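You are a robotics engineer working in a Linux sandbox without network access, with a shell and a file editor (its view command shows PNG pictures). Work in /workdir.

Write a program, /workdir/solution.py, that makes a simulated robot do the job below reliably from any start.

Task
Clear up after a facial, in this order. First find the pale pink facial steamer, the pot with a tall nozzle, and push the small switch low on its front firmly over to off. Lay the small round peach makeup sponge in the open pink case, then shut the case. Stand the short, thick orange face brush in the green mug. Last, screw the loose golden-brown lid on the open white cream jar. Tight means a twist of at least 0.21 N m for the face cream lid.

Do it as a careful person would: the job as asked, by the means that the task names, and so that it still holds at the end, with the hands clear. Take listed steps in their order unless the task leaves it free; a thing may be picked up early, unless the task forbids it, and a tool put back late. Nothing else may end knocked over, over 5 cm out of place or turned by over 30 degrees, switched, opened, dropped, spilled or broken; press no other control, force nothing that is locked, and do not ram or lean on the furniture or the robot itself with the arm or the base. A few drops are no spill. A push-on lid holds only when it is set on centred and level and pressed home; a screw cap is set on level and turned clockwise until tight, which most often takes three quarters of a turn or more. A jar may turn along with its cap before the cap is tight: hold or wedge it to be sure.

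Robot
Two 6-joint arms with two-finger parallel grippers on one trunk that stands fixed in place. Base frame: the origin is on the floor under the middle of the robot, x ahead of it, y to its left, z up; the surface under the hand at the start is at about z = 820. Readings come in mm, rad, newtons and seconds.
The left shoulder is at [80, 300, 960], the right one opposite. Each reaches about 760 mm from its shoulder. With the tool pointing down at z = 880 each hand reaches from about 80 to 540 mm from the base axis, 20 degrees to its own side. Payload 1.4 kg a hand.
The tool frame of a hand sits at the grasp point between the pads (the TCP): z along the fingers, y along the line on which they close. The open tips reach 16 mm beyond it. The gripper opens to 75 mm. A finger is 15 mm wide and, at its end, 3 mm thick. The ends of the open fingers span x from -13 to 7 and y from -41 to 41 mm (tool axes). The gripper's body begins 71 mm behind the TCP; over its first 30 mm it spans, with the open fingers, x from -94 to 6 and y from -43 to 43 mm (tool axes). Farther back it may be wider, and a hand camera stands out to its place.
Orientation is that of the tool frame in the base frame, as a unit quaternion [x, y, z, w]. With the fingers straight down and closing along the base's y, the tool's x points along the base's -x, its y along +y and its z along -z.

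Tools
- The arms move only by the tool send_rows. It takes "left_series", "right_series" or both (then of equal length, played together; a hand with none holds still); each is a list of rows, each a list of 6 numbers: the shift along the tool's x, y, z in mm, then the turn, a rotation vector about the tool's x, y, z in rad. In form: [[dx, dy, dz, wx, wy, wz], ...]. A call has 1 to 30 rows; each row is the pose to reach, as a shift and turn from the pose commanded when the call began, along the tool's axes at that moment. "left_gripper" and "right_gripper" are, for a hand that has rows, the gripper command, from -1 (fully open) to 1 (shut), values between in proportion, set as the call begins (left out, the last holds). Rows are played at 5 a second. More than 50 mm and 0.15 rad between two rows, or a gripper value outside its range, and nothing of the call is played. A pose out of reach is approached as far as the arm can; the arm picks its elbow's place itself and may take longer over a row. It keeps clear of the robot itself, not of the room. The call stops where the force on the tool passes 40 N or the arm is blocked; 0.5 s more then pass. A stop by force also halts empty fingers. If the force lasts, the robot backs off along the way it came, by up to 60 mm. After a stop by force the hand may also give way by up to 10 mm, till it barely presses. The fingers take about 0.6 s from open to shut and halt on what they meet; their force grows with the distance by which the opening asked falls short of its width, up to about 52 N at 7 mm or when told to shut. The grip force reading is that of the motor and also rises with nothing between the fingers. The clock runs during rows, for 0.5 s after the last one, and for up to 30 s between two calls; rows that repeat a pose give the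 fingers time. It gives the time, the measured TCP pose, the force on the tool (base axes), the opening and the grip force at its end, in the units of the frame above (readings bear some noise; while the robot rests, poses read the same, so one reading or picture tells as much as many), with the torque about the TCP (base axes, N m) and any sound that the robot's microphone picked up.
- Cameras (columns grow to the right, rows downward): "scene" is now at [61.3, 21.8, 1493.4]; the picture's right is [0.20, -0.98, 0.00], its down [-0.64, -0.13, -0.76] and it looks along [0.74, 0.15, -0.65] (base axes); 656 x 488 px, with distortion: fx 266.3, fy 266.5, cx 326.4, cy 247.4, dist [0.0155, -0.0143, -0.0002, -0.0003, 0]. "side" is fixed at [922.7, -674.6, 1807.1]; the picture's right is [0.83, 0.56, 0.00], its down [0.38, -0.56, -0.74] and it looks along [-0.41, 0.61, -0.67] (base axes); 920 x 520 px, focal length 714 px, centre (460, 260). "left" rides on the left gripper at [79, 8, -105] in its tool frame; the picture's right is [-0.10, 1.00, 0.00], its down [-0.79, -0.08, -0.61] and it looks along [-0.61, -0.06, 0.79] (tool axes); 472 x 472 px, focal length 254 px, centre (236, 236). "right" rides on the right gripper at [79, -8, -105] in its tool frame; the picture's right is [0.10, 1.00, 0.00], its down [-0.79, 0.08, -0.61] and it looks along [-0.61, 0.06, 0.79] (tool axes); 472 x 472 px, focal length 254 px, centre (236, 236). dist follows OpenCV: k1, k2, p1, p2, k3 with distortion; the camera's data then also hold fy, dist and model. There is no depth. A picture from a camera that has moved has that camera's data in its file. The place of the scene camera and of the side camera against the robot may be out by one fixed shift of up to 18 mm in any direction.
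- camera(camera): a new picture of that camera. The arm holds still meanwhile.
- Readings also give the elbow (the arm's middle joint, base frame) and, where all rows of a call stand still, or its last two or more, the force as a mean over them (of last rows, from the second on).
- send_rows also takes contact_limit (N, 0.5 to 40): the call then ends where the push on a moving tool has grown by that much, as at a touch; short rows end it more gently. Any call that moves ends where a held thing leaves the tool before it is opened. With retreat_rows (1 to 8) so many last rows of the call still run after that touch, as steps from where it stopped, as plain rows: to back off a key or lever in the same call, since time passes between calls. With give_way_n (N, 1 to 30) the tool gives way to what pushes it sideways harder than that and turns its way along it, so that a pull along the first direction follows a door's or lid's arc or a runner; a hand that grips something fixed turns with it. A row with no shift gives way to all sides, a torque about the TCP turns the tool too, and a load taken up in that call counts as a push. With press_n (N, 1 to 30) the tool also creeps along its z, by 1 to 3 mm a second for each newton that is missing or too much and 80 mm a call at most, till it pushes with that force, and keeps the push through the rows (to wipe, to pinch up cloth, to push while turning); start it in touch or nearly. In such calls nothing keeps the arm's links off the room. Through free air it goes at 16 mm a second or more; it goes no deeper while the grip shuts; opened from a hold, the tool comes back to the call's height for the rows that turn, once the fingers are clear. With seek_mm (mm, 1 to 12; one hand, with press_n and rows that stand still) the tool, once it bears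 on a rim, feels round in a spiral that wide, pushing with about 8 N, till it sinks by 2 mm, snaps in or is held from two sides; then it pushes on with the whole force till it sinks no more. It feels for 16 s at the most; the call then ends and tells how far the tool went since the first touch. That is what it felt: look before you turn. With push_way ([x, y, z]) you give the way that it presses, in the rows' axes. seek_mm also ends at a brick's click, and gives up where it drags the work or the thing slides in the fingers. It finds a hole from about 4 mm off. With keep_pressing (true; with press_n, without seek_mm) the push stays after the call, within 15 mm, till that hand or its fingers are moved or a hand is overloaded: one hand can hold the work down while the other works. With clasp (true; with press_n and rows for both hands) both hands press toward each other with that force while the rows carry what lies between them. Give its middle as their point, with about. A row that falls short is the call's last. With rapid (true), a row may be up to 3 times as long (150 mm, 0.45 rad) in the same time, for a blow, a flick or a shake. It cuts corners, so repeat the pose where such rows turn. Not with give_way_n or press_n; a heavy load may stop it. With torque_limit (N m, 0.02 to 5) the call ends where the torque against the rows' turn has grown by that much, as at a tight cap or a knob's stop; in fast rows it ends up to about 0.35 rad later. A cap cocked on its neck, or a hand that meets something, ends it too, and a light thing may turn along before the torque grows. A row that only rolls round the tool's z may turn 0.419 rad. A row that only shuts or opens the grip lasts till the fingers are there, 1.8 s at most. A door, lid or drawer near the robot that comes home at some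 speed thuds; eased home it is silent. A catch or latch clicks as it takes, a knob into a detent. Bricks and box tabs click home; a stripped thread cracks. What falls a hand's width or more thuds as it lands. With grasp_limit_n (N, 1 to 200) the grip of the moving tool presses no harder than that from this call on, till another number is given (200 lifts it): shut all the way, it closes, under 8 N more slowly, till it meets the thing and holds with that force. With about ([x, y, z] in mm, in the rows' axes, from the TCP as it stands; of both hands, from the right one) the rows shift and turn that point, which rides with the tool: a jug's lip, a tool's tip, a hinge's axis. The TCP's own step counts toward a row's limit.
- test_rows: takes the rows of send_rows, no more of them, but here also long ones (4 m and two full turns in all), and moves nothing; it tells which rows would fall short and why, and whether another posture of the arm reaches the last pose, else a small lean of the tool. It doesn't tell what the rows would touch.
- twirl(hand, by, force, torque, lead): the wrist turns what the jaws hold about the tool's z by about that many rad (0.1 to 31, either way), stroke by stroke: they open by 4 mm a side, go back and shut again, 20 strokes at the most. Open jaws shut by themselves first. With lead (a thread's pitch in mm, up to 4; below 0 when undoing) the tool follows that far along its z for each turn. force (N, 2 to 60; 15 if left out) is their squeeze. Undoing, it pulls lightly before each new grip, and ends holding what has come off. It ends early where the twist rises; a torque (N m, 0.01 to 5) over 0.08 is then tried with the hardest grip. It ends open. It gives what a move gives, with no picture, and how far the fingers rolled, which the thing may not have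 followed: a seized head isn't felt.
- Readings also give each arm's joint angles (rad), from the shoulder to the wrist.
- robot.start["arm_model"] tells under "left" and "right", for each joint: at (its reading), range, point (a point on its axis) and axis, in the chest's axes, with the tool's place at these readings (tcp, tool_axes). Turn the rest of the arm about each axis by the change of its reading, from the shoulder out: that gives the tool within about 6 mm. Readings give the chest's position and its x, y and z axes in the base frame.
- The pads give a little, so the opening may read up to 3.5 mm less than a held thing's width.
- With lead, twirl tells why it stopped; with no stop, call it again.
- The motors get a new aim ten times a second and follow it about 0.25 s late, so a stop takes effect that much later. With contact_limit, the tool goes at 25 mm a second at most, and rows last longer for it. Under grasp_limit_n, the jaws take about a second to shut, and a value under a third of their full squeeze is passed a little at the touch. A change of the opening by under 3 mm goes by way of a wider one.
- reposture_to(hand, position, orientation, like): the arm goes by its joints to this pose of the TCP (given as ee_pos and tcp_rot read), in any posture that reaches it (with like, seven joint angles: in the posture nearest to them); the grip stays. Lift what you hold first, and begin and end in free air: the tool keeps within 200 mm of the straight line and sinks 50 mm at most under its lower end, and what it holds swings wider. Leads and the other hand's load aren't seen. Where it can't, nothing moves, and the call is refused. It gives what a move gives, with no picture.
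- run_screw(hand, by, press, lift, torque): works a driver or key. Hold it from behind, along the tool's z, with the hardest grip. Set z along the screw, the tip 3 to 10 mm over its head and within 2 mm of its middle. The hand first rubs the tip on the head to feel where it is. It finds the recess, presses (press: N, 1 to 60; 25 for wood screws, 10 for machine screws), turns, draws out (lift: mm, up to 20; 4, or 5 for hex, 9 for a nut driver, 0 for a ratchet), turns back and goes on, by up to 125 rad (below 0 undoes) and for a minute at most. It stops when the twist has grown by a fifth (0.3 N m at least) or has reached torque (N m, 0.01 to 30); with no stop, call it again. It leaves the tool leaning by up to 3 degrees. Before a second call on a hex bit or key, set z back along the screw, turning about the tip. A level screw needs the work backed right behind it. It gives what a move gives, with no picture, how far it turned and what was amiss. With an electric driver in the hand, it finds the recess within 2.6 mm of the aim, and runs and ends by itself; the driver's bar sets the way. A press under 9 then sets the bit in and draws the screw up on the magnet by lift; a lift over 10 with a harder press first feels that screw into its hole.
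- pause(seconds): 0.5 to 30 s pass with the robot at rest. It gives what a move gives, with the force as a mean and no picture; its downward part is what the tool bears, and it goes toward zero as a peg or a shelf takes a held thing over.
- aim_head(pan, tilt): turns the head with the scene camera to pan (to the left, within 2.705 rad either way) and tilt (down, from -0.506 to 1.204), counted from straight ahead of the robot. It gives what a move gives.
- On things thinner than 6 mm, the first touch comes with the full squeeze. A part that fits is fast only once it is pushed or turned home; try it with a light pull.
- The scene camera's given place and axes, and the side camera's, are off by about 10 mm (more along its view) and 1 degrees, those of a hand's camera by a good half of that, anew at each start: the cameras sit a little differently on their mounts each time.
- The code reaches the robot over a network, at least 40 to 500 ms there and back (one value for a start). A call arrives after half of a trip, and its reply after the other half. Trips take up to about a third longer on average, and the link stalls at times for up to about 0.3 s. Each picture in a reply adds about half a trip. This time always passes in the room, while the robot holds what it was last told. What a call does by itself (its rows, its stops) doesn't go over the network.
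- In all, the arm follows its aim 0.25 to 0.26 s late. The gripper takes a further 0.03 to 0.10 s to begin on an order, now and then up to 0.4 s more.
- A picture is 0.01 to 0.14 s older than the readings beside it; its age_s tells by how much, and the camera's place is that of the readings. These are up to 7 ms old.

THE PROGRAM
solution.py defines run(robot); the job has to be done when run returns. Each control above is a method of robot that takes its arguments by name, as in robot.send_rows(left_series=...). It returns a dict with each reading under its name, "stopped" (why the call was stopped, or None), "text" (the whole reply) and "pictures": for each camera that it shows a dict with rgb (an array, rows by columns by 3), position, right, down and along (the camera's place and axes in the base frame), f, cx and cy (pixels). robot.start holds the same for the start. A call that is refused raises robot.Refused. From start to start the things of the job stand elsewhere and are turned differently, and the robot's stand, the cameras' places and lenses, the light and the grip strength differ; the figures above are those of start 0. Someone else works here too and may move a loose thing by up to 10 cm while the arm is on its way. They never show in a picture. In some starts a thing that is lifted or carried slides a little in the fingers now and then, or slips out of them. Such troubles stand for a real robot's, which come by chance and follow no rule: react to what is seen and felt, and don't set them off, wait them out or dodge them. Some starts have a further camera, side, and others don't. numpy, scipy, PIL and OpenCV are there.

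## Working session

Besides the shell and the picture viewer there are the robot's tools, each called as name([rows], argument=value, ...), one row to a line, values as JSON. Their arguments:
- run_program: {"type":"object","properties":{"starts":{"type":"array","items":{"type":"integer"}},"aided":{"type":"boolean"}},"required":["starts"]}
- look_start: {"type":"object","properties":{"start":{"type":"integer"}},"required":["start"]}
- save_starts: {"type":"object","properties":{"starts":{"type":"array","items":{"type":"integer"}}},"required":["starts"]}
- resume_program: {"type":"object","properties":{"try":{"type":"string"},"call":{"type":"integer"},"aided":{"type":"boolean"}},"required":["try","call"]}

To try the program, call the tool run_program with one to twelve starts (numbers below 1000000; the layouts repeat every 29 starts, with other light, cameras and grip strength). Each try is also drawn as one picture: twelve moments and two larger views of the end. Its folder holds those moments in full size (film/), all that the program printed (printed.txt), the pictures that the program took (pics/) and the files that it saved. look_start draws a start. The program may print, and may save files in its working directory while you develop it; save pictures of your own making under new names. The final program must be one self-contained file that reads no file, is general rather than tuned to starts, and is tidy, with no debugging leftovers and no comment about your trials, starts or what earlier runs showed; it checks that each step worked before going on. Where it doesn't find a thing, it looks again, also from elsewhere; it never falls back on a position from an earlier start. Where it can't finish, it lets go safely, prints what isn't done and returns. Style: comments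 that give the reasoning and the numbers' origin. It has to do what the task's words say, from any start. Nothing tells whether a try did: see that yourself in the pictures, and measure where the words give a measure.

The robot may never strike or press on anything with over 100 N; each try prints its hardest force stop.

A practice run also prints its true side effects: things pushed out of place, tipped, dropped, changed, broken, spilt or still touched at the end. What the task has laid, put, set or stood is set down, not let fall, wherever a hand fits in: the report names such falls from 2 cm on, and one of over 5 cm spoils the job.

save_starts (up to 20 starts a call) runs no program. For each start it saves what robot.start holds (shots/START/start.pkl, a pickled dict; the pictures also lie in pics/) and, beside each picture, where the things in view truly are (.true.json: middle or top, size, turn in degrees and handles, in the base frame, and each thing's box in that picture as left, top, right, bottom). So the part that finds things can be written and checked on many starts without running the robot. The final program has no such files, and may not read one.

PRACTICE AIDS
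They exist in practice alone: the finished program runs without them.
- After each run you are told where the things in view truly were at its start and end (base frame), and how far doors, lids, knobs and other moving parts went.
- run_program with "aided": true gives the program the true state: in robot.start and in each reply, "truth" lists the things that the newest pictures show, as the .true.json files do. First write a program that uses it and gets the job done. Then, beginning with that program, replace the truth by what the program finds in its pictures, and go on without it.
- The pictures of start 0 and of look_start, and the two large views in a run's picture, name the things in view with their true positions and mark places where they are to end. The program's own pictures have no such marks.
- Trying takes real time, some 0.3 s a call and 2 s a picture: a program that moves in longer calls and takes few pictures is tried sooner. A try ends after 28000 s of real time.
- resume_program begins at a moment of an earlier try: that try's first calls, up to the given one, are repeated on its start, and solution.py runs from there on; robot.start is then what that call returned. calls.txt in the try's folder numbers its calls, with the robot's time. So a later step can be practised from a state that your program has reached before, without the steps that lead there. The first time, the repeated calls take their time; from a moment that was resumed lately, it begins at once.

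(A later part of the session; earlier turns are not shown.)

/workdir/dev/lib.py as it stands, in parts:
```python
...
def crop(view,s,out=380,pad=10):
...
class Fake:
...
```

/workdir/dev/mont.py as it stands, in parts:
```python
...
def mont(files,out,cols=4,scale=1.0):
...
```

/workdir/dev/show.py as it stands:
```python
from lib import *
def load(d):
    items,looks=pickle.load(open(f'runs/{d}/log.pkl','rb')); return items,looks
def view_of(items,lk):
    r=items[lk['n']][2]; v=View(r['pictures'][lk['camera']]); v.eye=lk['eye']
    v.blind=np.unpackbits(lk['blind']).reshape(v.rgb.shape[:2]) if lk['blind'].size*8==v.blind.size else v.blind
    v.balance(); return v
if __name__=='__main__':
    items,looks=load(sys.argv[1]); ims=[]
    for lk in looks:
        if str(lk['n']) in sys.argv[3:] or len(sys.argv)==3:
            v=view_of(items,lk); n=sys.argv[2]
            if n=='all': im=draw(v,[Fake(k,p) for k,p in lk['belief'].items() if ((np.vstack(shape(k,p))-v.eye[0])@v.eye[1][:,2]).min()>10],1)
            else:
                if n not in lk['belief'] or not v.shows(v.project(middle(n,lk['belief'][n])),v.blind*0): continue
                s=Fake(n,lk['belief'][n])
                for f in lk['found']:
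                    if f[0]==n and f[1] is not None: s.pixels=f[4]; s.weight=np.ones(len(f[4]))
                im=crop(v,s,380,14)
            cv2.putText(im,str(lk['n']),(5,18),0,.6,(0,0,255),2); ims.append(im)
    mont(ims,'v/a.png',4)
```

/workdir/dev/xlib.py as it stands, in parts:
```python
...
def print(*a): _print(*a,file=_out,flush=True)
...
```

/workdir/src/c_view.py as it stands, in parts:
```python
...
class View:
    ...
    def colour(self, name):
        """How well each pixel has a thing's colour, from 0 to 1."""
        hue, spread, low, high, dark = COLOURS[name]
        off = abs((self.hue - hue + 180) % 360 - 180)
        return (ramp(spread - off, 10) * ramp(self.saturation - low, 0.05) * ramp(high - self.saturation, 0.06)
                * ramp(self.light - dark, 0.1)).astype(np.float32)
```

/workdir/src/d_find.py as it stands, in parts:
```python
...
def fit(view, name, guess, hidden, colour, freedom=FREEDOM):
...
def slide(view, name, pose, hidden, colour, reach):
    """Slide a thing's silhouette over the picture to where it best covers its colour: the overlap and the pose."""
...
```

run_program(starts=[0,1,2,3,5,6], aided=true)

```text
start 0: the program ran to its end; ended at 294 s after 171 calls; force stops 0; side effects: none; picture: runs/019_start0/film.png
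truly, at the start (base frame, mm): steamer switch middle [726.0, 165.0, 836.0], turned to 9.0 degrees (shut -9.0, open 9.0); makeup sponge middle [610.0, 30.0, 834.0]; travel soap case top [507.0, -102.0, 823.0], turned -140.0 degrees; travel soap case lid middle [533.0, -133.0, 892.0], turned to 100.0 degrees (shut 0.0, open 140.0); silicone face brush middle [509.0, 258.0, 879.0], turned -180.0 degrees; mint mug top [508.0, 537.0, 824.0], turned 56.0 degrees; face cream jar middle [417.0, 175.0, 843.0], turned 44.0 degrees; electric toothbrush middle [419.0, -380.0, 840.0], turned -90.0 degrees; mouthwash bottle middle [450.0, -450.0, 904.0], turned -90.0 degrees; mouthwash cap middle [450.0, -450.0, 982.0], turned -90.0 degrees; electric toothbrush middle [429.0, -495.0, 840.0], turned -90.0 degrees; face cream lid middle [470.0, 90.0, 826.0], turned -90.0 degrees; travel soap case middle [507.0, -102.0, 838.0], turned -140.0 degrees; tooth mug middle [517.0, 550.0, 869.0], turned 56.0 degrees; nail polish cap middle [650.0, -200.0, 858.0], turned -90.0 degrees; folded glasses middle [650.0, 420.0, 841.0], turned -85.0 degrees
truly, at the end (base frame, mm): steamer switch middle [726.0, 165.0, 836.0], turned to -9.0 degrees (shut -9.0, open 9.0); makeup sponge middle [507.0, -103.0, 838.0]; travel soap case top [508.0, -102.0, 823.0], turned -141.0 degrees; travel soap case lid middle [507.0, -102.0, 859.0], turned to -0.0 degrees (shut 0.0, open 140.0); silicone face brush middle [508.0, 534.0, 883.0], turned -120.0 degrees; mint mug top [508.0, 537.0, 824.0], turned 56.0 degrees; face cream jar middle [422.0, 173.0, 843.0], turned 1.0 degrees; face cream lid middle [422.0, 173.0, 864.0], turned 66.0 degrees; travel soap case middle [508.0, -102.0, 838.0], turned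 -141.0 degrees; folded glasses middle [650.0, 420.0, 841.0], turned -85.0 degrees; left bench drawer middle [560.0, 396.0, 669.0], slid to 0.0 (shut 0.0, open 400.0); tooth mug middle [517.0, 550.0, 869.0], turned 56.0 degrees; comb middle [765.0, 310.0, 822.0], turned -82.0 degrees; mouthwash cap middle [450.0, -450.0, 982.0], turned -90.0 degrees; facial steamer middle [814.0, 160.0, 927.0], turned -90.0 degrees; mouthwash bottle middle [450.0, -450.0, 904.0], turned -90.0 degrees
truly, parts that move: steamer switch turns from -9 (shut) to 9 (open) degrees: 9 at the start, -9 to 9 on the way, -9 at the end; travel soap case lid turns from 0 (shut) to 140 (open) degrees: 100 at the start, -0 to 100 on the way, -0 at the end; hand soap pump slides from 0 (shut) to 12 (open) mm: -0 at the start, -0 to -0 on the way, -0 at the end; left bench drawer slides from 0 (shut) to 400 (open) mm: 0 at the start, 0 to 0 on the way, 0 at the end; ultrasonic start key slides from 0 (shut) to 3 (open) mm: -0 at the start, -0 to -0 on the way, -0 at the end; middle bench drawer slides from 0 (shut) to 400 (open) mm: 0 at the start, 0 to 0 on the way, 0 at the end; steamer nozzle turns from 0 (shut) to 45 (open) degrees: -0 at the start, -0 to -0 on the way, -0 at the end; UV start key slides from 0 (shut) to 3 (open) mm: -0 at the start, -0 to -0 on the way, -0 at the end
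All done.

start 1: the program ran to its end; ended at 294 s after 165 calls; force stops 0; side effects: none; picture: runs/019_start1/film.png
truly, at the start (base frame, mm): steamer switch middle [776.0, 115.0, 836.0], turned to 9.0 degrees (shut -9.0, open 9.0); makeup sponge middle [660.0, -20.0, 834.0]; travel soap case top [669.0, -133.0, 823.0], turned 63.0 degrees; travel soap case lid middle [633.0, -114.0, 892.0], turned to 100.0 degrees (shut 0.0, open 140.0); silicone face brush middle [629.0, 193.0, 879.0], turned -152.0 degrees; face cream jar middle [473.0, 139.0, 843.0], turned -84.0 degrees; tooth mug middle [451.0, 370.0, 869.0], turned -99.0 degrees; electric toothbrush middle [469.0, -430.0, 840.0], turned -90.0 degrees; mouthwash bottle middle [500.0, -500.0, 904.0], turned -90.0 degrees; electric toothbrush middle [479.0, -545.0, 840.0], turned -90.0 degrees; nail polish cap middle [700.0, -250.0, 858.0], turned -90.0 degrees; nail polish bottle middle [700.0, -250.0, 837.0], turned -90.0 degrees; middle bench drawer middle [610.0, -201.0, 669.0], slid to 0.0 (shut 0.0, open 400.0); travel soap case middle [669.0, -133.0, 838.0], turned 63.0 degrees; face cream lid middle [520.0, 40.0, 826.0], turned -90.0 degrees; hand soap bottle middle [570.0, -600.0, 886.0], turned -90.0 degrees
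truly, at the end (base frame, mm): steamer switch middle [776.0, 115.0, 836.0], turned to 9.0 degrees (shut -9.0, open 9.0); makeup sponge middle [660.0, -20.0, 834.0]; travel soap case top [669.0, -133.0, 823.0], turned 63.0 degrees; travel soap case lid middle [633.0, -114.0, 892.0], turned to 100.0 degrees (shut 0.0, open 140.0); silicone face brush middle [629.0, 193.0, 879.0], turned -152.0 degrees; face cream jar middle [473.0, 139.0, 843.0], turned -84.0 degrees; face cream lid middle [520.0, 40.0, 826.0], turned -90.0 degrees; folded glasses middle [700.0, 370.0, 841.0], turned -85.0 degrees; comb middle [815.0, 260.0, 822.0], turned -82.0 degrees; facial steamer middle [864.0, 110.0, 927.0], turned -90.0 degrees; steamer nozzle middle [906.0, 110.0, 1056.0], turned to -0.0 degrees (shut 0.0, open 45.0); UV start key middle [892.0, 255.0, 865.0], slid to -0.0 (shut 0.0, open 3.0); tooth mug middle [451.0, 370.0, 869.0], turned -99.0 degrees; travel soap case middle [669.0, -133.0, 838.0], turned 63.0 degrees; jade bangle middle [805.0, 390.0, 825.0], turned -90.0 degrees; left bench drawer middle [610.0, 346.0, 669.0], slid to 0.0 (shut 0.0, open 400.0)
truly, parts that move: steamer switch turns from -9 (shut) to 9 (open) degrees: 9 at the start, 9 to 9 on the way, 9 at the end; travel soap case lid turns from 0 (shut) to 140 (open) degrees: 100 at the start, 100 to 100 on the way, 100 at the end; middle bench drawer slides from 0 (shut) to 400 (open) mm: 0 at the start, 0 to 0 on the way, 0 at the end; left bench drawer slides from 0 (shut) to 400 (open) mm: 0 at the start, 0 to 0 on the way, 0 at the end; UV start key slides from 0 (shut) to 3 (open) mm: -0 at the start, -0 to -0 on the way, -0 at the end; steamer nozzle turns from 0 (shut) to 45 (open) degrees: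 -0 at the start, -0 to -0 on the way, -0 at the end; UV steriliser lid turns from 0 (shut) to 100 (open) degrees: -0 at the start, -0 to -0 on the way, -0 at the end
! 22 the switch is not where it was expected
! 61 the switch is not where it was expected
! 100 the switch is not where it was expected
! 126 the switch is not where it was expected
! 163 the switch is not where it was expected
Not done: switch the steamer off; lay the sponge in the case; shut the case; stand the brush in the mug; screw the lid tight on the jar.  Stopped because the switch is not where it was expected.

start 2: the program ran to its end; ended at 359 s after 193 calls; force stops 0; side effects: none; picture: runs/019_start2/film.png
truly, at the start (base frame, mm): steamer switch middle [726.0, 165.0, 836.0], turned to 9.0 degrees (shut -9.0, open 9.0); makeup sponge middle [610.0, 30.0, 834.0]; travel soap case top [480.0, -116.0, 823.0], turned 171.0 degrees; travel soap case lid middle [474.0, -156.0, 892.0], turned to 100.0 degrees (shut 0.0, open 140.0); silicone face brush middle [602.0, 211.0, 879.0], turned 157.0 degrees; mint mug top [406.0, 471.0, 824.0], turned -166.0 degrees; face cream jar middle [449.0, 242.0, 843.0], turned 109.0 degrees; electric toothbrush middle [419.0, -380.0, 840.0], turned -90.0 degrees; mouthwash bottle middle [450.0, -450.0, 904.0], turned -90.0 degrees; tooth mug middle [391.0, 467.0, 869.0], turned -166.0 degrees; mouthwash cap middle [450.0, -450.0, 982.0], turned -90.0 degrees; travel soap case middle [480.0, -116.0, 838.0], turned 171.0 degrees; electric toothbrush middle [429.0, -495.0, 840.0], turned -90.0 degrees; face cream lid middle [470.0, 90.0, 826.0], turned -90.0 degrees; nail polish cap middle [650.0, -200.0, 858.0], turned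 -90.0 degrees; nail polish bottle middle [650.0, -200.0, 837.0], turned -90.0 degrees
truly, at the end (base frame, mm): steamer switch middle [739.0, 170.0, 836.0], turned to -9.0 degrees (shut -9.0, open 9.0); makeup sponge middle [481.0, -117.0, 838.0]; travel soap case top [481.0, -114.0, 823.0], turned 172.0 degrees; travel soap case lid middle [481.0, -114.0, 859.0], turned to -0.0 degrees (shut 0.0, open 140.0); silicone face brush middle [404.0, 470.0, 883.0], turned -163.0 degrees; mint mug top [406.0, 471.0, 824.0], turned -166.0 degrees; face cream jar middle [450.0, 241.0, 843.0], turned 68.0 degrees; face cream lid middle [450.0, 241.0, 864.0], turned 75.0 degrees; tooth mug middle [391.0, 467.0, 869.0], turned -166.0 degrees; folded glasses middle [650.0, 420.0, 841.0], turned -85.0 degrees; left bench drawer middle [560.0, 396.0, 669.0], slid to 0.0 (shut 0.0, open 400.0); comb middle [765.0, 310.0, 822.0], turned -82.0 degrees; mouthwash cap middle [450.0, -450.0, 982.0], turned -90.0 degrees; jade bangle middle [755.0, 440.0, 825.0], turned -90.0 degrees; travel soap case middle [481.0, -114.0, 838.0], turned 172.0 degrees; mouthwash bottle middle [450.0, -450.0, 904.0], turned -90.0 degrees
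truly, parts that move: steamer switch turns from -9 (shut) to 9 (open) degrees: 9 at the start, -9 to 9 on the way, -9 at the end; travel soap case lid turns from 0 (shut) to 140 (open) degrees: 100 at the start, -0 to 100 on the way, -0 at the end; left bench drawer slides from 0 (shut) to 400 (open) mm: 0 at the start, 0 to 0 on the way, 0 at the end; UV start key slides from 0 (shut) to 3 (open) mm: -0 at the start, -0 to -0 on the way, -0 at the end; steamer nozzle turns from 0 (shut) to 45 (open) degrees: -0 at the start, -0 to -0 on the way, -0 at the end; middle bench drawer slides from 0 (shut) to 400 (open) mm: 0 at the start, 0 to 0 on the way, 0 at the end; hand soap pump slides from 0 (shut) to 12 (open) mm: -0 at the start, -0 to -0 on the way, -0 at the end
! 37 the switch did not click over
All done.

start 3: the program ran to its end; ended at 324 s after 178 calls; force stops 0; side effects: none; picture: runs/019_start3/film.png
truly, at the start (base frame, mm): steamer switch middle [676.0, 115.0, 836.0], turned to 9.0 degrees (shut -9.0, open 9.0); makeup sponge middle [560.0, -20.0, 834.0]; travel soap case top [452.0, -202.0, 823.0], turned -156.0 degrees; travel soap case lid middle [469.0, -239.0, 892.0], turned to 100.0 degrees (shut 0.0, open 140.0); silicone face brush middle [389.0, 261.0, 879.0], turned -34.0 degrees; mint mug top [485.0, 519.0, 824.0], turned -159.0 degrees; face cream jar middle [452.0, 174.0, 843.0], turned 166.0 degrees; folded glasses middle [600.0, 370.0, 841.0], turned -85.0 degrees; travel soap case middle [452.0, -202.0, 838.0], turned -156.0 degrees; electric toothbrush middle [369.0, -430.0, 840.0], turned -90.0 degrees; tooth mug middle [470.0, 513.0, 869.0], turned -159.0 degrees; mouthwash bottle middle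 [400.0, -500.0, 904.0], turned -90.0 degrees; left bench drawer middle [510.0, 346.0, 669.0], slid to 0.0 (shut 0.0, open 400.0); comb middle [715.0, 260.0, 822.0], turned -82.0 degrees; jade bangle middle [705.0, 390.0, 825.0], turned -90.0 degrees; face cream lid middle [420.0, 40.0, 826.0], turned -90.0 degrees
truly, at the end (base frame, mm): steamer switch middle [676.0, 115.0, 836.0], turned to -9.0 degrees (shut -9.0, open 9.0); makeup sponge middle [453.0, -204.0, 838.0]; travel soap case top [452.0, -201.0, 823.0], turned -157.0 degrees; travel soap case lid middle [451.0, -200.0, 859.0], turned to -0.0 degrees (shut 0.0, open 140.0); silicone face brush middle [484.0, 521.0, 883.0], turned 16.0 degrees; mint mug top [485.0, 519.0, 824.0], turned -159.0 degrees; face cream jar middle [449.0, 178.0, 843.0], turned 112.0 degrees; face cream lid middle [449.0, 178.0, 864.0], turned 59.0 degrees; folded glasses middle [600.0, 370.0, 841.0], turned -85.0 degrees; comb middle [715.0, 260.0, 822.0], turned -82.0 degrees; left bench drawer middle [510.0, 346.0, 669.0], slid to 0.0 (shut 0.0, open 400.0); tooth mug middle [470.0, 513.0, 869.0], turned -159.0 degrees; jade bangle middle [705.0, 390.0, 825.0], turned -90.0 degrees; facial steamer middle [765.0, 110.0, 927.0], turned -90.0 degrees; mouthwash bottle middle [400.0, -500.0, 904.0], turned -90.0 degrees; UV start key middle [792.0, 255.0, 865.0], slid to -0.0 (shut 0.0, open 3.0)
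truly, parts that move: steamer switch turns from -9 (shut) to 9 (open) degrees: 9 at the start, -9 to 9 on the way, -9 at the end; travel soap case lid turns from 0 (shut) to 140 (open) degrees: 100 at the start, 0 to 100 on the way, -0 at the end; left bench drawer slides from 0 (shut) to 400 (open) mm: 0 at the start, 0 to 0 on the way, 0 at the end; middle bench drawer slides from 0 (shut) to 400 (open) mm: 0 at the start, 0 to 0 on the way, 0 at the end; ultrasonic start key slides from 0 (shut) to 3 (open) mm: -0 at the start, -0 to -0 on the way, -0 at the end; hand soap pump slides from 0 (shut) to 12 (open) mm: -0 at the start, -0 to -0 on the way, -0 at the end; UV start key slides from 0 (shut) to 3 (open) mm: -0 at the start, -0 to -0 on the way, -0 at the end; steamer nozzle turns from 0 (shut) to 45 (open) degrees: -0 at the start, -0 to -0 on the way, -0 at the end
All done.

start 5: the program ran to its end; ended at 322 s after 174 calls; force stops 0; side effects: none; picture: runs/019_start5/film.png
truly, at the start (base frame, mm): steamer switch middle [726.0, 215.0, 836.0], turned to 9.0 degrees (shut -9.0, open 9.0); makeup sponge middle [610.0, 80.0, 834.0]; travel soap case top [485.0, 55.0, 823.0], turned -171.0 degrees; travel soap case lid middle [491.0, 15.0, 892.0], turned to 100.0 degrees (shut 0.0, open 140.0); silicone face brush middle [507.0, 212.0, 879.0], turned 76.0 degrees; face cream jar middle [413.0, 370.0, 843.0], turned 164.0 degrees; electric toothbrush middle [419.0, -330.0, 840.0], turned -90.0 degrees; mouthwash bottle middle [450.0, -400.0, 904.0], turned -90.0 degrees; mouthwash cap middle [450.0, -400.0, 982.0], turned -90.0 degrees; electric toothbrush middle [429.0, -445.0, 840.0], turned -90.0 degrees; face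 cream lid middle [470.0, 140.0, 826.0], turned -90.0 degrees; hand soap bottle middle [520.0, -500.0, 886.0], turned -90.0 degrees; hand soap pump middle [509.0, -500.0, 975.0], slid to -0.0 (shut 0.0, open 12.0); travel soap case middle [485.0, 55.0, 838.0], turned -171.0 degrees; nail polish cap middle [650.0, -150.0, 858.0], turned -90.0 degrees; nail polish bottle middle [650.0, -150.0, 837.0], turned -90.0 degrees
truly, at the end (base frame, mm): steamer switch middle [726.0, 215.0, 836.0], turned to -9.0 degrees (shut -9.0, open 9.0); makeup sponge middle [485.0, 61.0, 838.0]; travel soap case top [484.0, 62.0, 823.0], turned -172.0 degrees; travel soap case lid middle [484.0, 62.0, 859.0], turned to -0.0 degrees (shut 0.0, open 140.0); silicone face brush middle [504.0, 602.0, 883.0], turned 126.0 degrees; mint mug top [506.0, 602.0, 824.0], turned 159.0 degrees; face cream jar middle [415.0, 369.0, 843.0], turned 104.0 degrees; face cream lid middle [415.0, 369.0, 864.0], turned 126.0 degrees; tooth mug middle [491.0, 608.0, 869.0], turned 159.0 degrees; folded glasses middle [650.0, 470.0, 841.0], turned -85.0 degrees; left bench drawer middle [560.0, 446.0, 669.0], slid to 0.0 (shut 0.0, open 400.0); travel soap case middle [484.0, 62.0, 838.0], turned -172.0 degrees; comb middle [765.0, 360.0, 822.0], turned -82.0 degrees; jade bangle middle [755.0, 490.0, 825.0], turned -90.0 degrees; water jug middle [682.0, 636.0, 895.0], turned -120.0 degrees; mouthwash cap middle [450.0, -400.0, 982.0], turned -90.0 degrees
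truly, parts that move: steamer switch turns from -9 (shut) to 9 (open) degrees: 9 at the start, -9 to 9 on the way, -9 at the end; travel soap case lid turns from 0 (shut) to 140 (open) degrees: 100 at the start, -0 to 100 on the way, -0 at the end; hand soap pump slides from 0 (shut) to 12 (open) mm: -0 at the start, -0 to -0 on the way, -0 at the end; left bench drawer slides from 0 (shut) to 400 (open) mm: 0 at the start, 0 to 0 on the way, 0 at the end; steamer nozzle turns from 0 (shut) to 45 (open) degrees: -0 at the start, -0 to -0 on the way, -0 at the end; UV start key slides from 0 (shut) to 3 (open) mm: -0 at the start, -0 to -0 on the way, -0 at the end; middle bench drawer slides from 0 (shut) to 400 (open) mm: 0 at the start, 0 to 0 on the way, 0 at the end; ultrasonic start key slides from 0 (shut) to 3 (open) mm: -0 at the start, -0 to -0 on the way, -0 at the end
All done.

start 6: the program ran to its end; ended at 331 s after 192 calls; force stops 0; side effects: none; picture: runs/019_start6/film.png
truly, at the start (base frame, mm): steamer switch middle [726.0, 215.0, 836.0], turned to 9.0 degrees (shut -9.0, open 9.0); makeup sponge middle [610.0, 80.0, 834.0]; travel soap case top [421.0, -46.0, 823.0], turned -163.0 degrees; travel soap case lid middle [433.0, -85.0, 892.0], turned to 100.0 degrees (shut 0.0, open 140.0); silicone face brush middle [514.0, 367.0, 879.0], turned -118.0 degrees; face cream jar middle [560.0, 178.0, 843.0], turned 179.0 degrees; electric toothbrush middle [419.0, -330.0, 840.0], turned -90.0 degrees; mouthwash bottle middle [450.0, -400.0, 904.0], turned -90.0 degrees; mouthwash cap middle [450.0, -400.0, 982.0], turned -90.0 degrees; electric toothbrush middle [429.0, -445.0, 840.0], turned -90.0 degrees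; face cream lid middle [470.0, 140.0, 826.0], turned -90.0 degrees; tooth mug middle [370.0, 526.0, 869.0], turned 108.0 degrees; hand soap bottle middle [520.0, -500.0, 886.0], turned -90.0 degrees; travel soap case middle [421.0, -46.0, 838.0], turned -163.0 degrees; nail polish cap middle [650.0, -150.0, 858.0], turned -90.0 degrees; folded glasses middle [650.0, 470.0, 841.0], turned -85.0 degrees
truly, at the end (base frame, mm): steamer switch middle [726.0, 215.0, 836.0], turned to -9.0 degrees (shut -9.0, open 9.0); makeup sponge middle [421.0, -43.0, 838.0]; travel soap case top [420.0, -42.0, 823.0], turned -164.0 degrees; travel soap case lid middle [420.0, -42.0, 859.0], turned to -0.0 degrees (shut 0.0, open 140.0); silicone face brush middle [375.0, 512.0, 883.0], turned -77.0 degrees; face cream jar middle [556.0, 181.0, 843.0], turned 135.0 degrees; face cream lid middle [556.0, 181.0, 864.0], turned 89.0 degrees; travel soap case middle [420.0, -42.0, 838.0], turned -164.0 degrees; facial steamer middle [814.0, 210.0, 927.0], turned -90.0 degrees; comb middle [765.0, 360.0, 822.0], turned -82.0 degrees; folded glasses middle [650.0, 470.0, 841.0], turned -85.0 degrees; gel nail tip middle [740.0, -57.0, 849.0], turned -90.0 degrees; gel nail tip middle [740.0, -76.0, 849.0], turned -90.0 degrees; steamer nozzle middle [856.0, 210.0, 1056.0], turned to -0.0 degrees (shut 0.0, open 45.0); gel nail tip middle [740.0, -95.0, 849.0], turned -90.0 degrees; nail tip stand middle [740.0, -95.0, 833.0], turned -90.0 degrees
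truly, parts that move: steamer switch turns from -9 (shut) to 9 (open) degrees: 9 at the start, -9 to 9 on the way, -9 at the end; travel soap case lid turns from 0 (shut) to 140 (open) degrees: 100 at the start, -0 to 100 on the way, -0 at the end; left bench drawer slides from 0 (shut) to 400 (open) mm: 0 at the start, 0 to 0 on the way, 0 at the end; UV start key slides from 0 (shut) to 3 (open) mm: -0 at the start, -0 to -0 on the way, -0 at the end; steamer nozzle turns from 0 (shut) to 45 (open) degrees: -0 at the start, -0 to -0 on the way, -0 at the end; middle bench drawer slides from 0 (shut) to 400 (open) mm: 0 at the start, 0 to 0 on the way, 0 at the end
All done.
```

```bash
cd /workdir; sed -n 4,22p runs/019_start1/out.txt | cut -c1-170; grep -h "push\|=====\|!!!" runs/019_start2/out.txt | head -24 | cut -c1-150; grep -h "tighten\|cpu" runs/019_*/out.txt; python3 dev/show.py 019_start1 switch 17 19 21 22 
```

```text
#8 look scene  brush:0.83/1.00 case:0.98/0.96 jar:0.80/0.80 lid:0.93/1.00 mug:0.95/0.85 sponge:0.95/1.00 switch:0.72/0.83
#8 travel left [ 399.1  359.2 1017.3] q [ 10.  83.  74. -12.   0.   0.] lean 20
#11 look left ('mug',) brush:0.92/1.00/14.2 jar:0.92/0.92/12.4 mug:0.96/0.81/12.9 switch:0.79/0.88/15.8
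#11 travel left [547.9 201.1 967.1] q [-11.  57.  53. -26.   0.   0.] lean 30
    DROPPED ['switch']
#13 look left ('brush',) brush:0.94/1.00/1.5 case:0.96/0.81/2.9 jar:- lid:0.98/1.00/1.8 sponge:0.93/1.00/1.8 switch:0.76/0.80/2.7
#13 travel left [421.9 153.6 979.8] q [-22.  73.  71. -18.   0.   0.] lean 20
#15 look left ('jar',) jar:0.85/0.85/0.4 lid:0.96/1.00/0.1 sponge:0.91/1.00/0.4 switch:0.76/0.85/1.2
===== switch_off #15
#15 travel left [653.7 139.  929.1] q [-20.  47.  59. -62.   3. -57.] lean 50
#17 look left ('switch',) brush:0.97/0.96/1.0 lid:0.63/0.89/1.8 switch:0.87/0.59/1.5
#17 travel left [742.6 114.5 884.4] q [-18.  25.  35. -64.  -5. -94.] lean 54
#19 look left ('switch',) switch:- switch:-
#20 travel left [655.1 139.1 944.2] q [-18.  45.  50. -54.   2. -28.] lean 50
#22 look left ('switch',) brush:0.97/0.58/0.7 case:0.96/0.90/1.0 sponge:0.92/0.90/0.7 switch:- switch:-
!!!!! #22 Lost('the switch is not where it was expected') ['switch_off', 'approach']
#25 travel left [ 359.9  300.  1030. ] q [-0. 84. 73. -0.  0.  0.] lean 12
#28 look scene  brush:0.84/1.00/0.4 case:0.98/0.93/0.3 jar:0.76/0.76/0.4 lid:0.94/1.00/0.4 mug:0.95/0.85/0.3 sponge:0.94/1.00/0.4 switch:0.70/0.80
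#28 travel left [742.9 112.8 885.4] q [-18.  24.  34. -63.  -4. -93.] lean 54
===== prepare #0
===== switch_off #17
#28 push [-0.  -0.  -2.5] lag [-4.6  0.7 -3.6] tip [698.3 171.9 819.1] ([727.0, 165.0, 836.0], 9.0)
#29 push [ 2.   0.  -2.5] lag [-2.7  2.3 -4. ] tip [698.7 173.5 818.8] ([727.0, 165.0, 836.0], 9.0)
#30 push [ 3.5  0.1 -2.5] lag [ 3.5  0.5 -3.5] tip [705.6 171.7 819.5] ([727.0, 165.0, 836.0], 9.0)
#31 push [ 3.5  0.1 -2.5] lag [ 3.3  0.9 -3.6] tip [711.9 172.1 819.4] ([727.0, 165.0, 836.0], 9.0)
#32 push [ 3.5  0.1 -2.5] lag [-1.4  0.5 -3.4] tip [713.2 172.  819.4] ([727.0, 165.0, 836.0], 7.4)
#33 push [ 5.   0.1 -2.5] lag [-2.5  0.5 -3.3] tip [713.7 172.  819.5] ([727.0, 165.0, 836.0], 6.7)
#34 push [ 6.5  0.1 -2.5] lag [-1.4  0.6 -3.1] tip [715.4 172.1 819.7] ([728.0, 165.0, 836.0], 6.8)
#35 push [ 8.   0.1 -2.5] lag [ 8.1  5.7 -3. ] tip [726.9 177.  820.2] ([740.0, 170.0, 836.0], 7.6)
!!!!! #37 Trouble('the switch did not click over') ['switch_off']
#51 push [-0.  -0.  -2.5] lag [-4.1  1.7 -3.5] tip [712.  179.2 819.9] ([740.0, 170.0, 836.0], 8.9)
#52 push [ 2.  -0.  -2.5] lag [-2.7  1.9 -3.7] tip [712.5 179.5 819.8] ([740.0, 170.0, 836.0], 8.9)
#53 push [ 3.5 -0.  -2.5] lag [ 3.3  1.  -3.5] tip [719.2 178.5 820.2] ([740.0, 170.0, 836.0], 8.9)
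#54 push [ 3.5 -0.  -2.5] lag [ 3.2  0.  -3.6] tip [725.3 177.5 820.1] ([740.0, 170.0, 836.0], 6.5)
#55 push [ 3.5 -0.  -2.5] lag [-2.8  0.3 -2.6] tip [725.5 177.7 821.1] ([740.0, 170.0, 836.0], 6.0)
#56 push [ 5.  -0.  -2.5] lag [-0.5 -0.2 -2.5] tip [728.1 177.2 821.3] ([740.0, 170.0, 836.0], -9.0)
===== stow_sponge #58
===== shut_case #88
===== stand_brush #105
===== screw_lid #137
    tighten -> 0.26
cpu 9.15235825
cpu 17.043798984
    tighten -> 0.255
cpu 12.167341232
    tighten -> 0.24000000000000002
cpu 13.787680023
    tighten -> 0.27
cpu 10.92429076
    tighten -> 0.25
cpu 12.337494685
```

```bash
cd /workdir && cat > dev/c10.py <<'E'
from show import *
items,looks=load(sys.argv[1]); name=sys.argv[2]; ims=[]
for lk in looks:
    if str(lk['n']) in sys.argv[3:]:
        v=view_of(items,lk); pose=lk['belief'][name]; col=v.colour(name)*(v.blind==0)
        o,p=slide(v,name,pose,v.blind,col,25); s=fit(v,name,p,v.blind,col)
        print(lk['n'],o,s and (s.overlap,s.support),v.white)
        ims.append(crop(v,s or Fake(name,pose),300,20)); v.rgb=np.dstack([col*255]*3); ims.append(crop(v,s or Fake(name,pose),300,20))
mont(ims,'v/a.png',4)
E
python3 dev/c10.py 019_start1 switch 13 17 19 22
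```

```text
13 0.707427442073822 (0.6840962171554565, np.float64(0.6898214653723614)) [206.94 198.46 180.5 ]
17 0.8357773423194885 (0.8293793201446533, np.float64(0.41597927632346887)) [216.75 210.18 191.51]
19 0.7681039571762085 (0.7572852969169617, np.float64(0.3369107436861346)) [177. 163. 149.]
22 0.7662357687950134 (0.7579456567764282, np.float64(0.14973060454228093)) [239.68 224.01 207.36]
```

View /workdir/v/a.png

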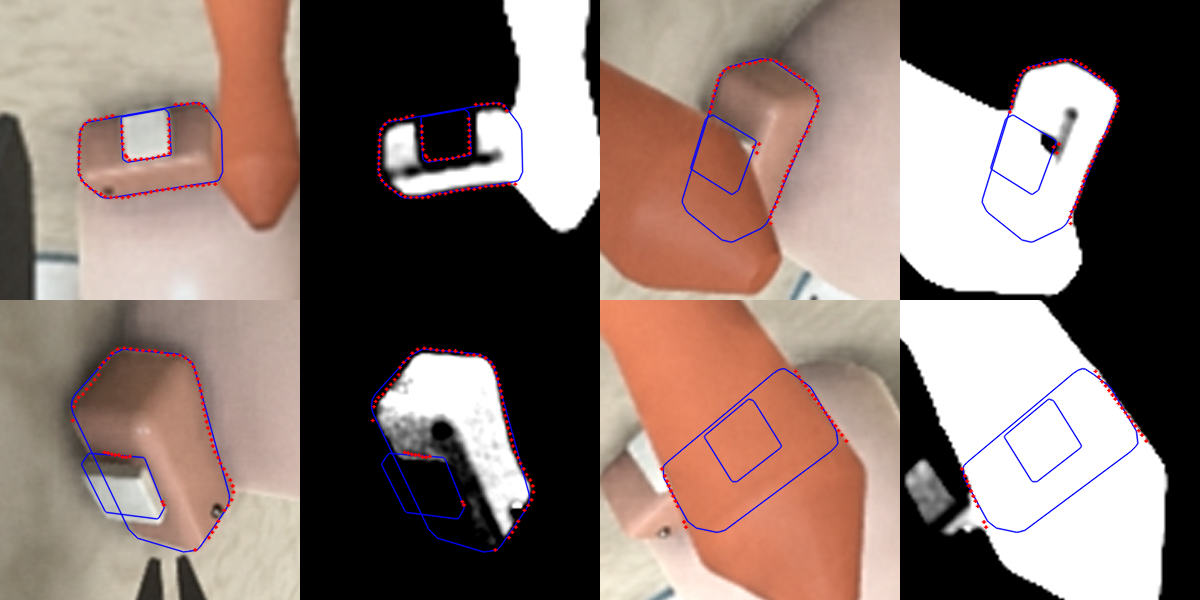

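```bash
cd /workdir && cat > dev/c11.py <<'E'
from show import *
for d in sys.argv[1:]:
    items,looks=load(d); o=[]
    for lk in looks:
        if lk['camera']=='left':
            v=view_of(items,lk); w=v.white; o.append(f"{100*np.log(w[0]/w[1]):.0f}/{100*np.log(w[1]/w[2]):.0f}/{w[1]:.0f}")
    print(d,' '.join(o))
E
python3 dev/c11.py 019_start0 019_start5 019_start6; grep -h " lid \|=====" runs/019_start2/out.txt | sed -n '/screw_lid/,$p' | grep -v look | sed -E 's/\[ *[0-9.]+ +[0-9.]+ +([0-9.]+) *\]/z\1/' | cut -c1-150
```

```text
019_start0 2/10/179 3/10/177 4/10/162 3/10/182 3/12/137 4/11/132 6/9/156 5/9/183 6/9/181 6/9/178 5/9/168 3/10/175 3/10/187 2/11/168 2/10/152 2/10/173 3/9/192 3/9/179 5/8/182 5/7/203 4/9/191 4/9/174 4/9/190 3/9/194
019_start5 5/8/241 7/9/210 5/8/233 8/9/201 5/8/212 7/9/210 7/10/194 9/9/193 8/8/207 5/8/219 5/8/224 6/8/198 7/7/218 7/7/220 3/8/174 3/8/177 5/8/207 7/6/202 9/6/207 5/8/237 5/8/216 5/8/212 5/8/225 5/8/221 5/7/235 5/8/226 5/8/241 5/8/202
019_start6 6/16/182 6/16/185 6/16/172 8/16/172 6/16/172 7/17/174 7/17/163 6/16/181 6/16/165 6/16/173 7/16/185 7/17/163 6/16/159 6/16/155 5/16/181 5/16/179 5/16/177 6/16/183 7/15/177 6/16/171 6/16/178 6/15/181 6/16/172 6/16/189 6/16/167 6/16/160 6/16/171 6/15/204 6/16/189 6/16/167 6/16/179
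===== screw_lid #137
#153 lid None z843.9 F [ 1.5 -0.6 -2. ] Tz -0.01 w 60.0 [(467, 92, 850, -90, 0), (449, 242, 843, 109, 0)] 161
#161 lid None z864.1 F [ 0.9 -0.1  1.6] Tz 0.03 w 60.0 [(443, 243, 872, -71, 10), (449, 242, 843, 109, 0)] 180
#162 lid None z865.2 F [-1.8 -0.2 -2. ] Tz -0.01 w 60.0 [(442, 243, 872, -71, 9), (449, 242, 843, 108, 0)] 181
#163 lid None z868.3 F [ 1.1 -0.5 -1.1] Tz 0.04 w 60.0 [(445, 243, 875, -71, 10), (449, 242, 843, 108, 0)] 181
#164 lid None z862.8 F [-5.6  0.9 -1.1] Tz -0.03 w 60.0 [(449, 242, 870, -71, 9), (450, 242, 843, 109, 0)] 180
#165 lid None z858.7 F [-6.9  1.2  0.6] Tz -0.04 w 60.0 [(454, 242, 866, -70, 0), (454, 242, 843, 109, 0)] 181
#166 lid 10.0 z857.2 F [-0.1  0.6  8.6] Tz 0.05 w 60.0 [(456, 244, 865, -125, 0), (456, 244, 843, 103, 0)] 132
#167 lid 14.0 z856.3 F [ 2.8 -0.5 12.8] Tz 0.08 w 60.0 [(456, 242, 865, -180, 1), (456, 242, 844, 99, 1)] 81
#168 lid 0.0 z858.8 F [-3.6  0.9 -2. ] Tz 0.05 w 60.0 [(453, 242, 865, 180, 0), (453, 242, 844, 99, 0)] 81
#183 lid 20.0 z855. F [-1.9  0.3 17.5] Tz 0.12 w 57.4 [(453, 242, 864, 165, 0), (453, 242, 843, 98, 0)] 67
#184 lid 20.0 z854.8 F [-2.4  0.4 17.6] Tz 0.05 w 57.4 [(453, 242, 864, 151, 0), (453, 242, 843, 98, 0)] 53
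#185 lid 20.0 z854.5 F [-3.   1.4 17.1] Tz 0.09 w 57.4 [(453, 242, 864, 136, 0), (453, 242, 843, 98, 0)] 38
#186 lid 20.0 z854.4 F [-0.7  0.5 17.1] Tz 0.15 w 57.4 [(453, 242, 864, 121, 0), (453, 242, 843, 98, 0)] 23
#187 lid 38.0 z847. F [-0.2  0.  31.7] Tz 0.25 w 57.4 [(452, 241, 864, 107, 0), (452, 241, 843, 95, 0)] 12
#188 lid 38.0 z847.1 F [-2.9 -0.5 31.3] Tz 0.3 w 57.4 [(450, 240, 864, 92, 0), (450, 240, 843, 83, 0)] 9
#189 lid 38.0 z847.1 F [-3.2 -0.2 30.7] Tz 0.31 w 57.4 [(449, 240, 864, 77, 0), (449, 240, 843, 69, 0)] 8
#190 lid 0.0 z857.3 F [ 1.4 -0.3  0.9] Tz 0.06 w 57.4 [(450, 241, 864, 76, 0), (450, 241, 843, 68, 0)] 8
```

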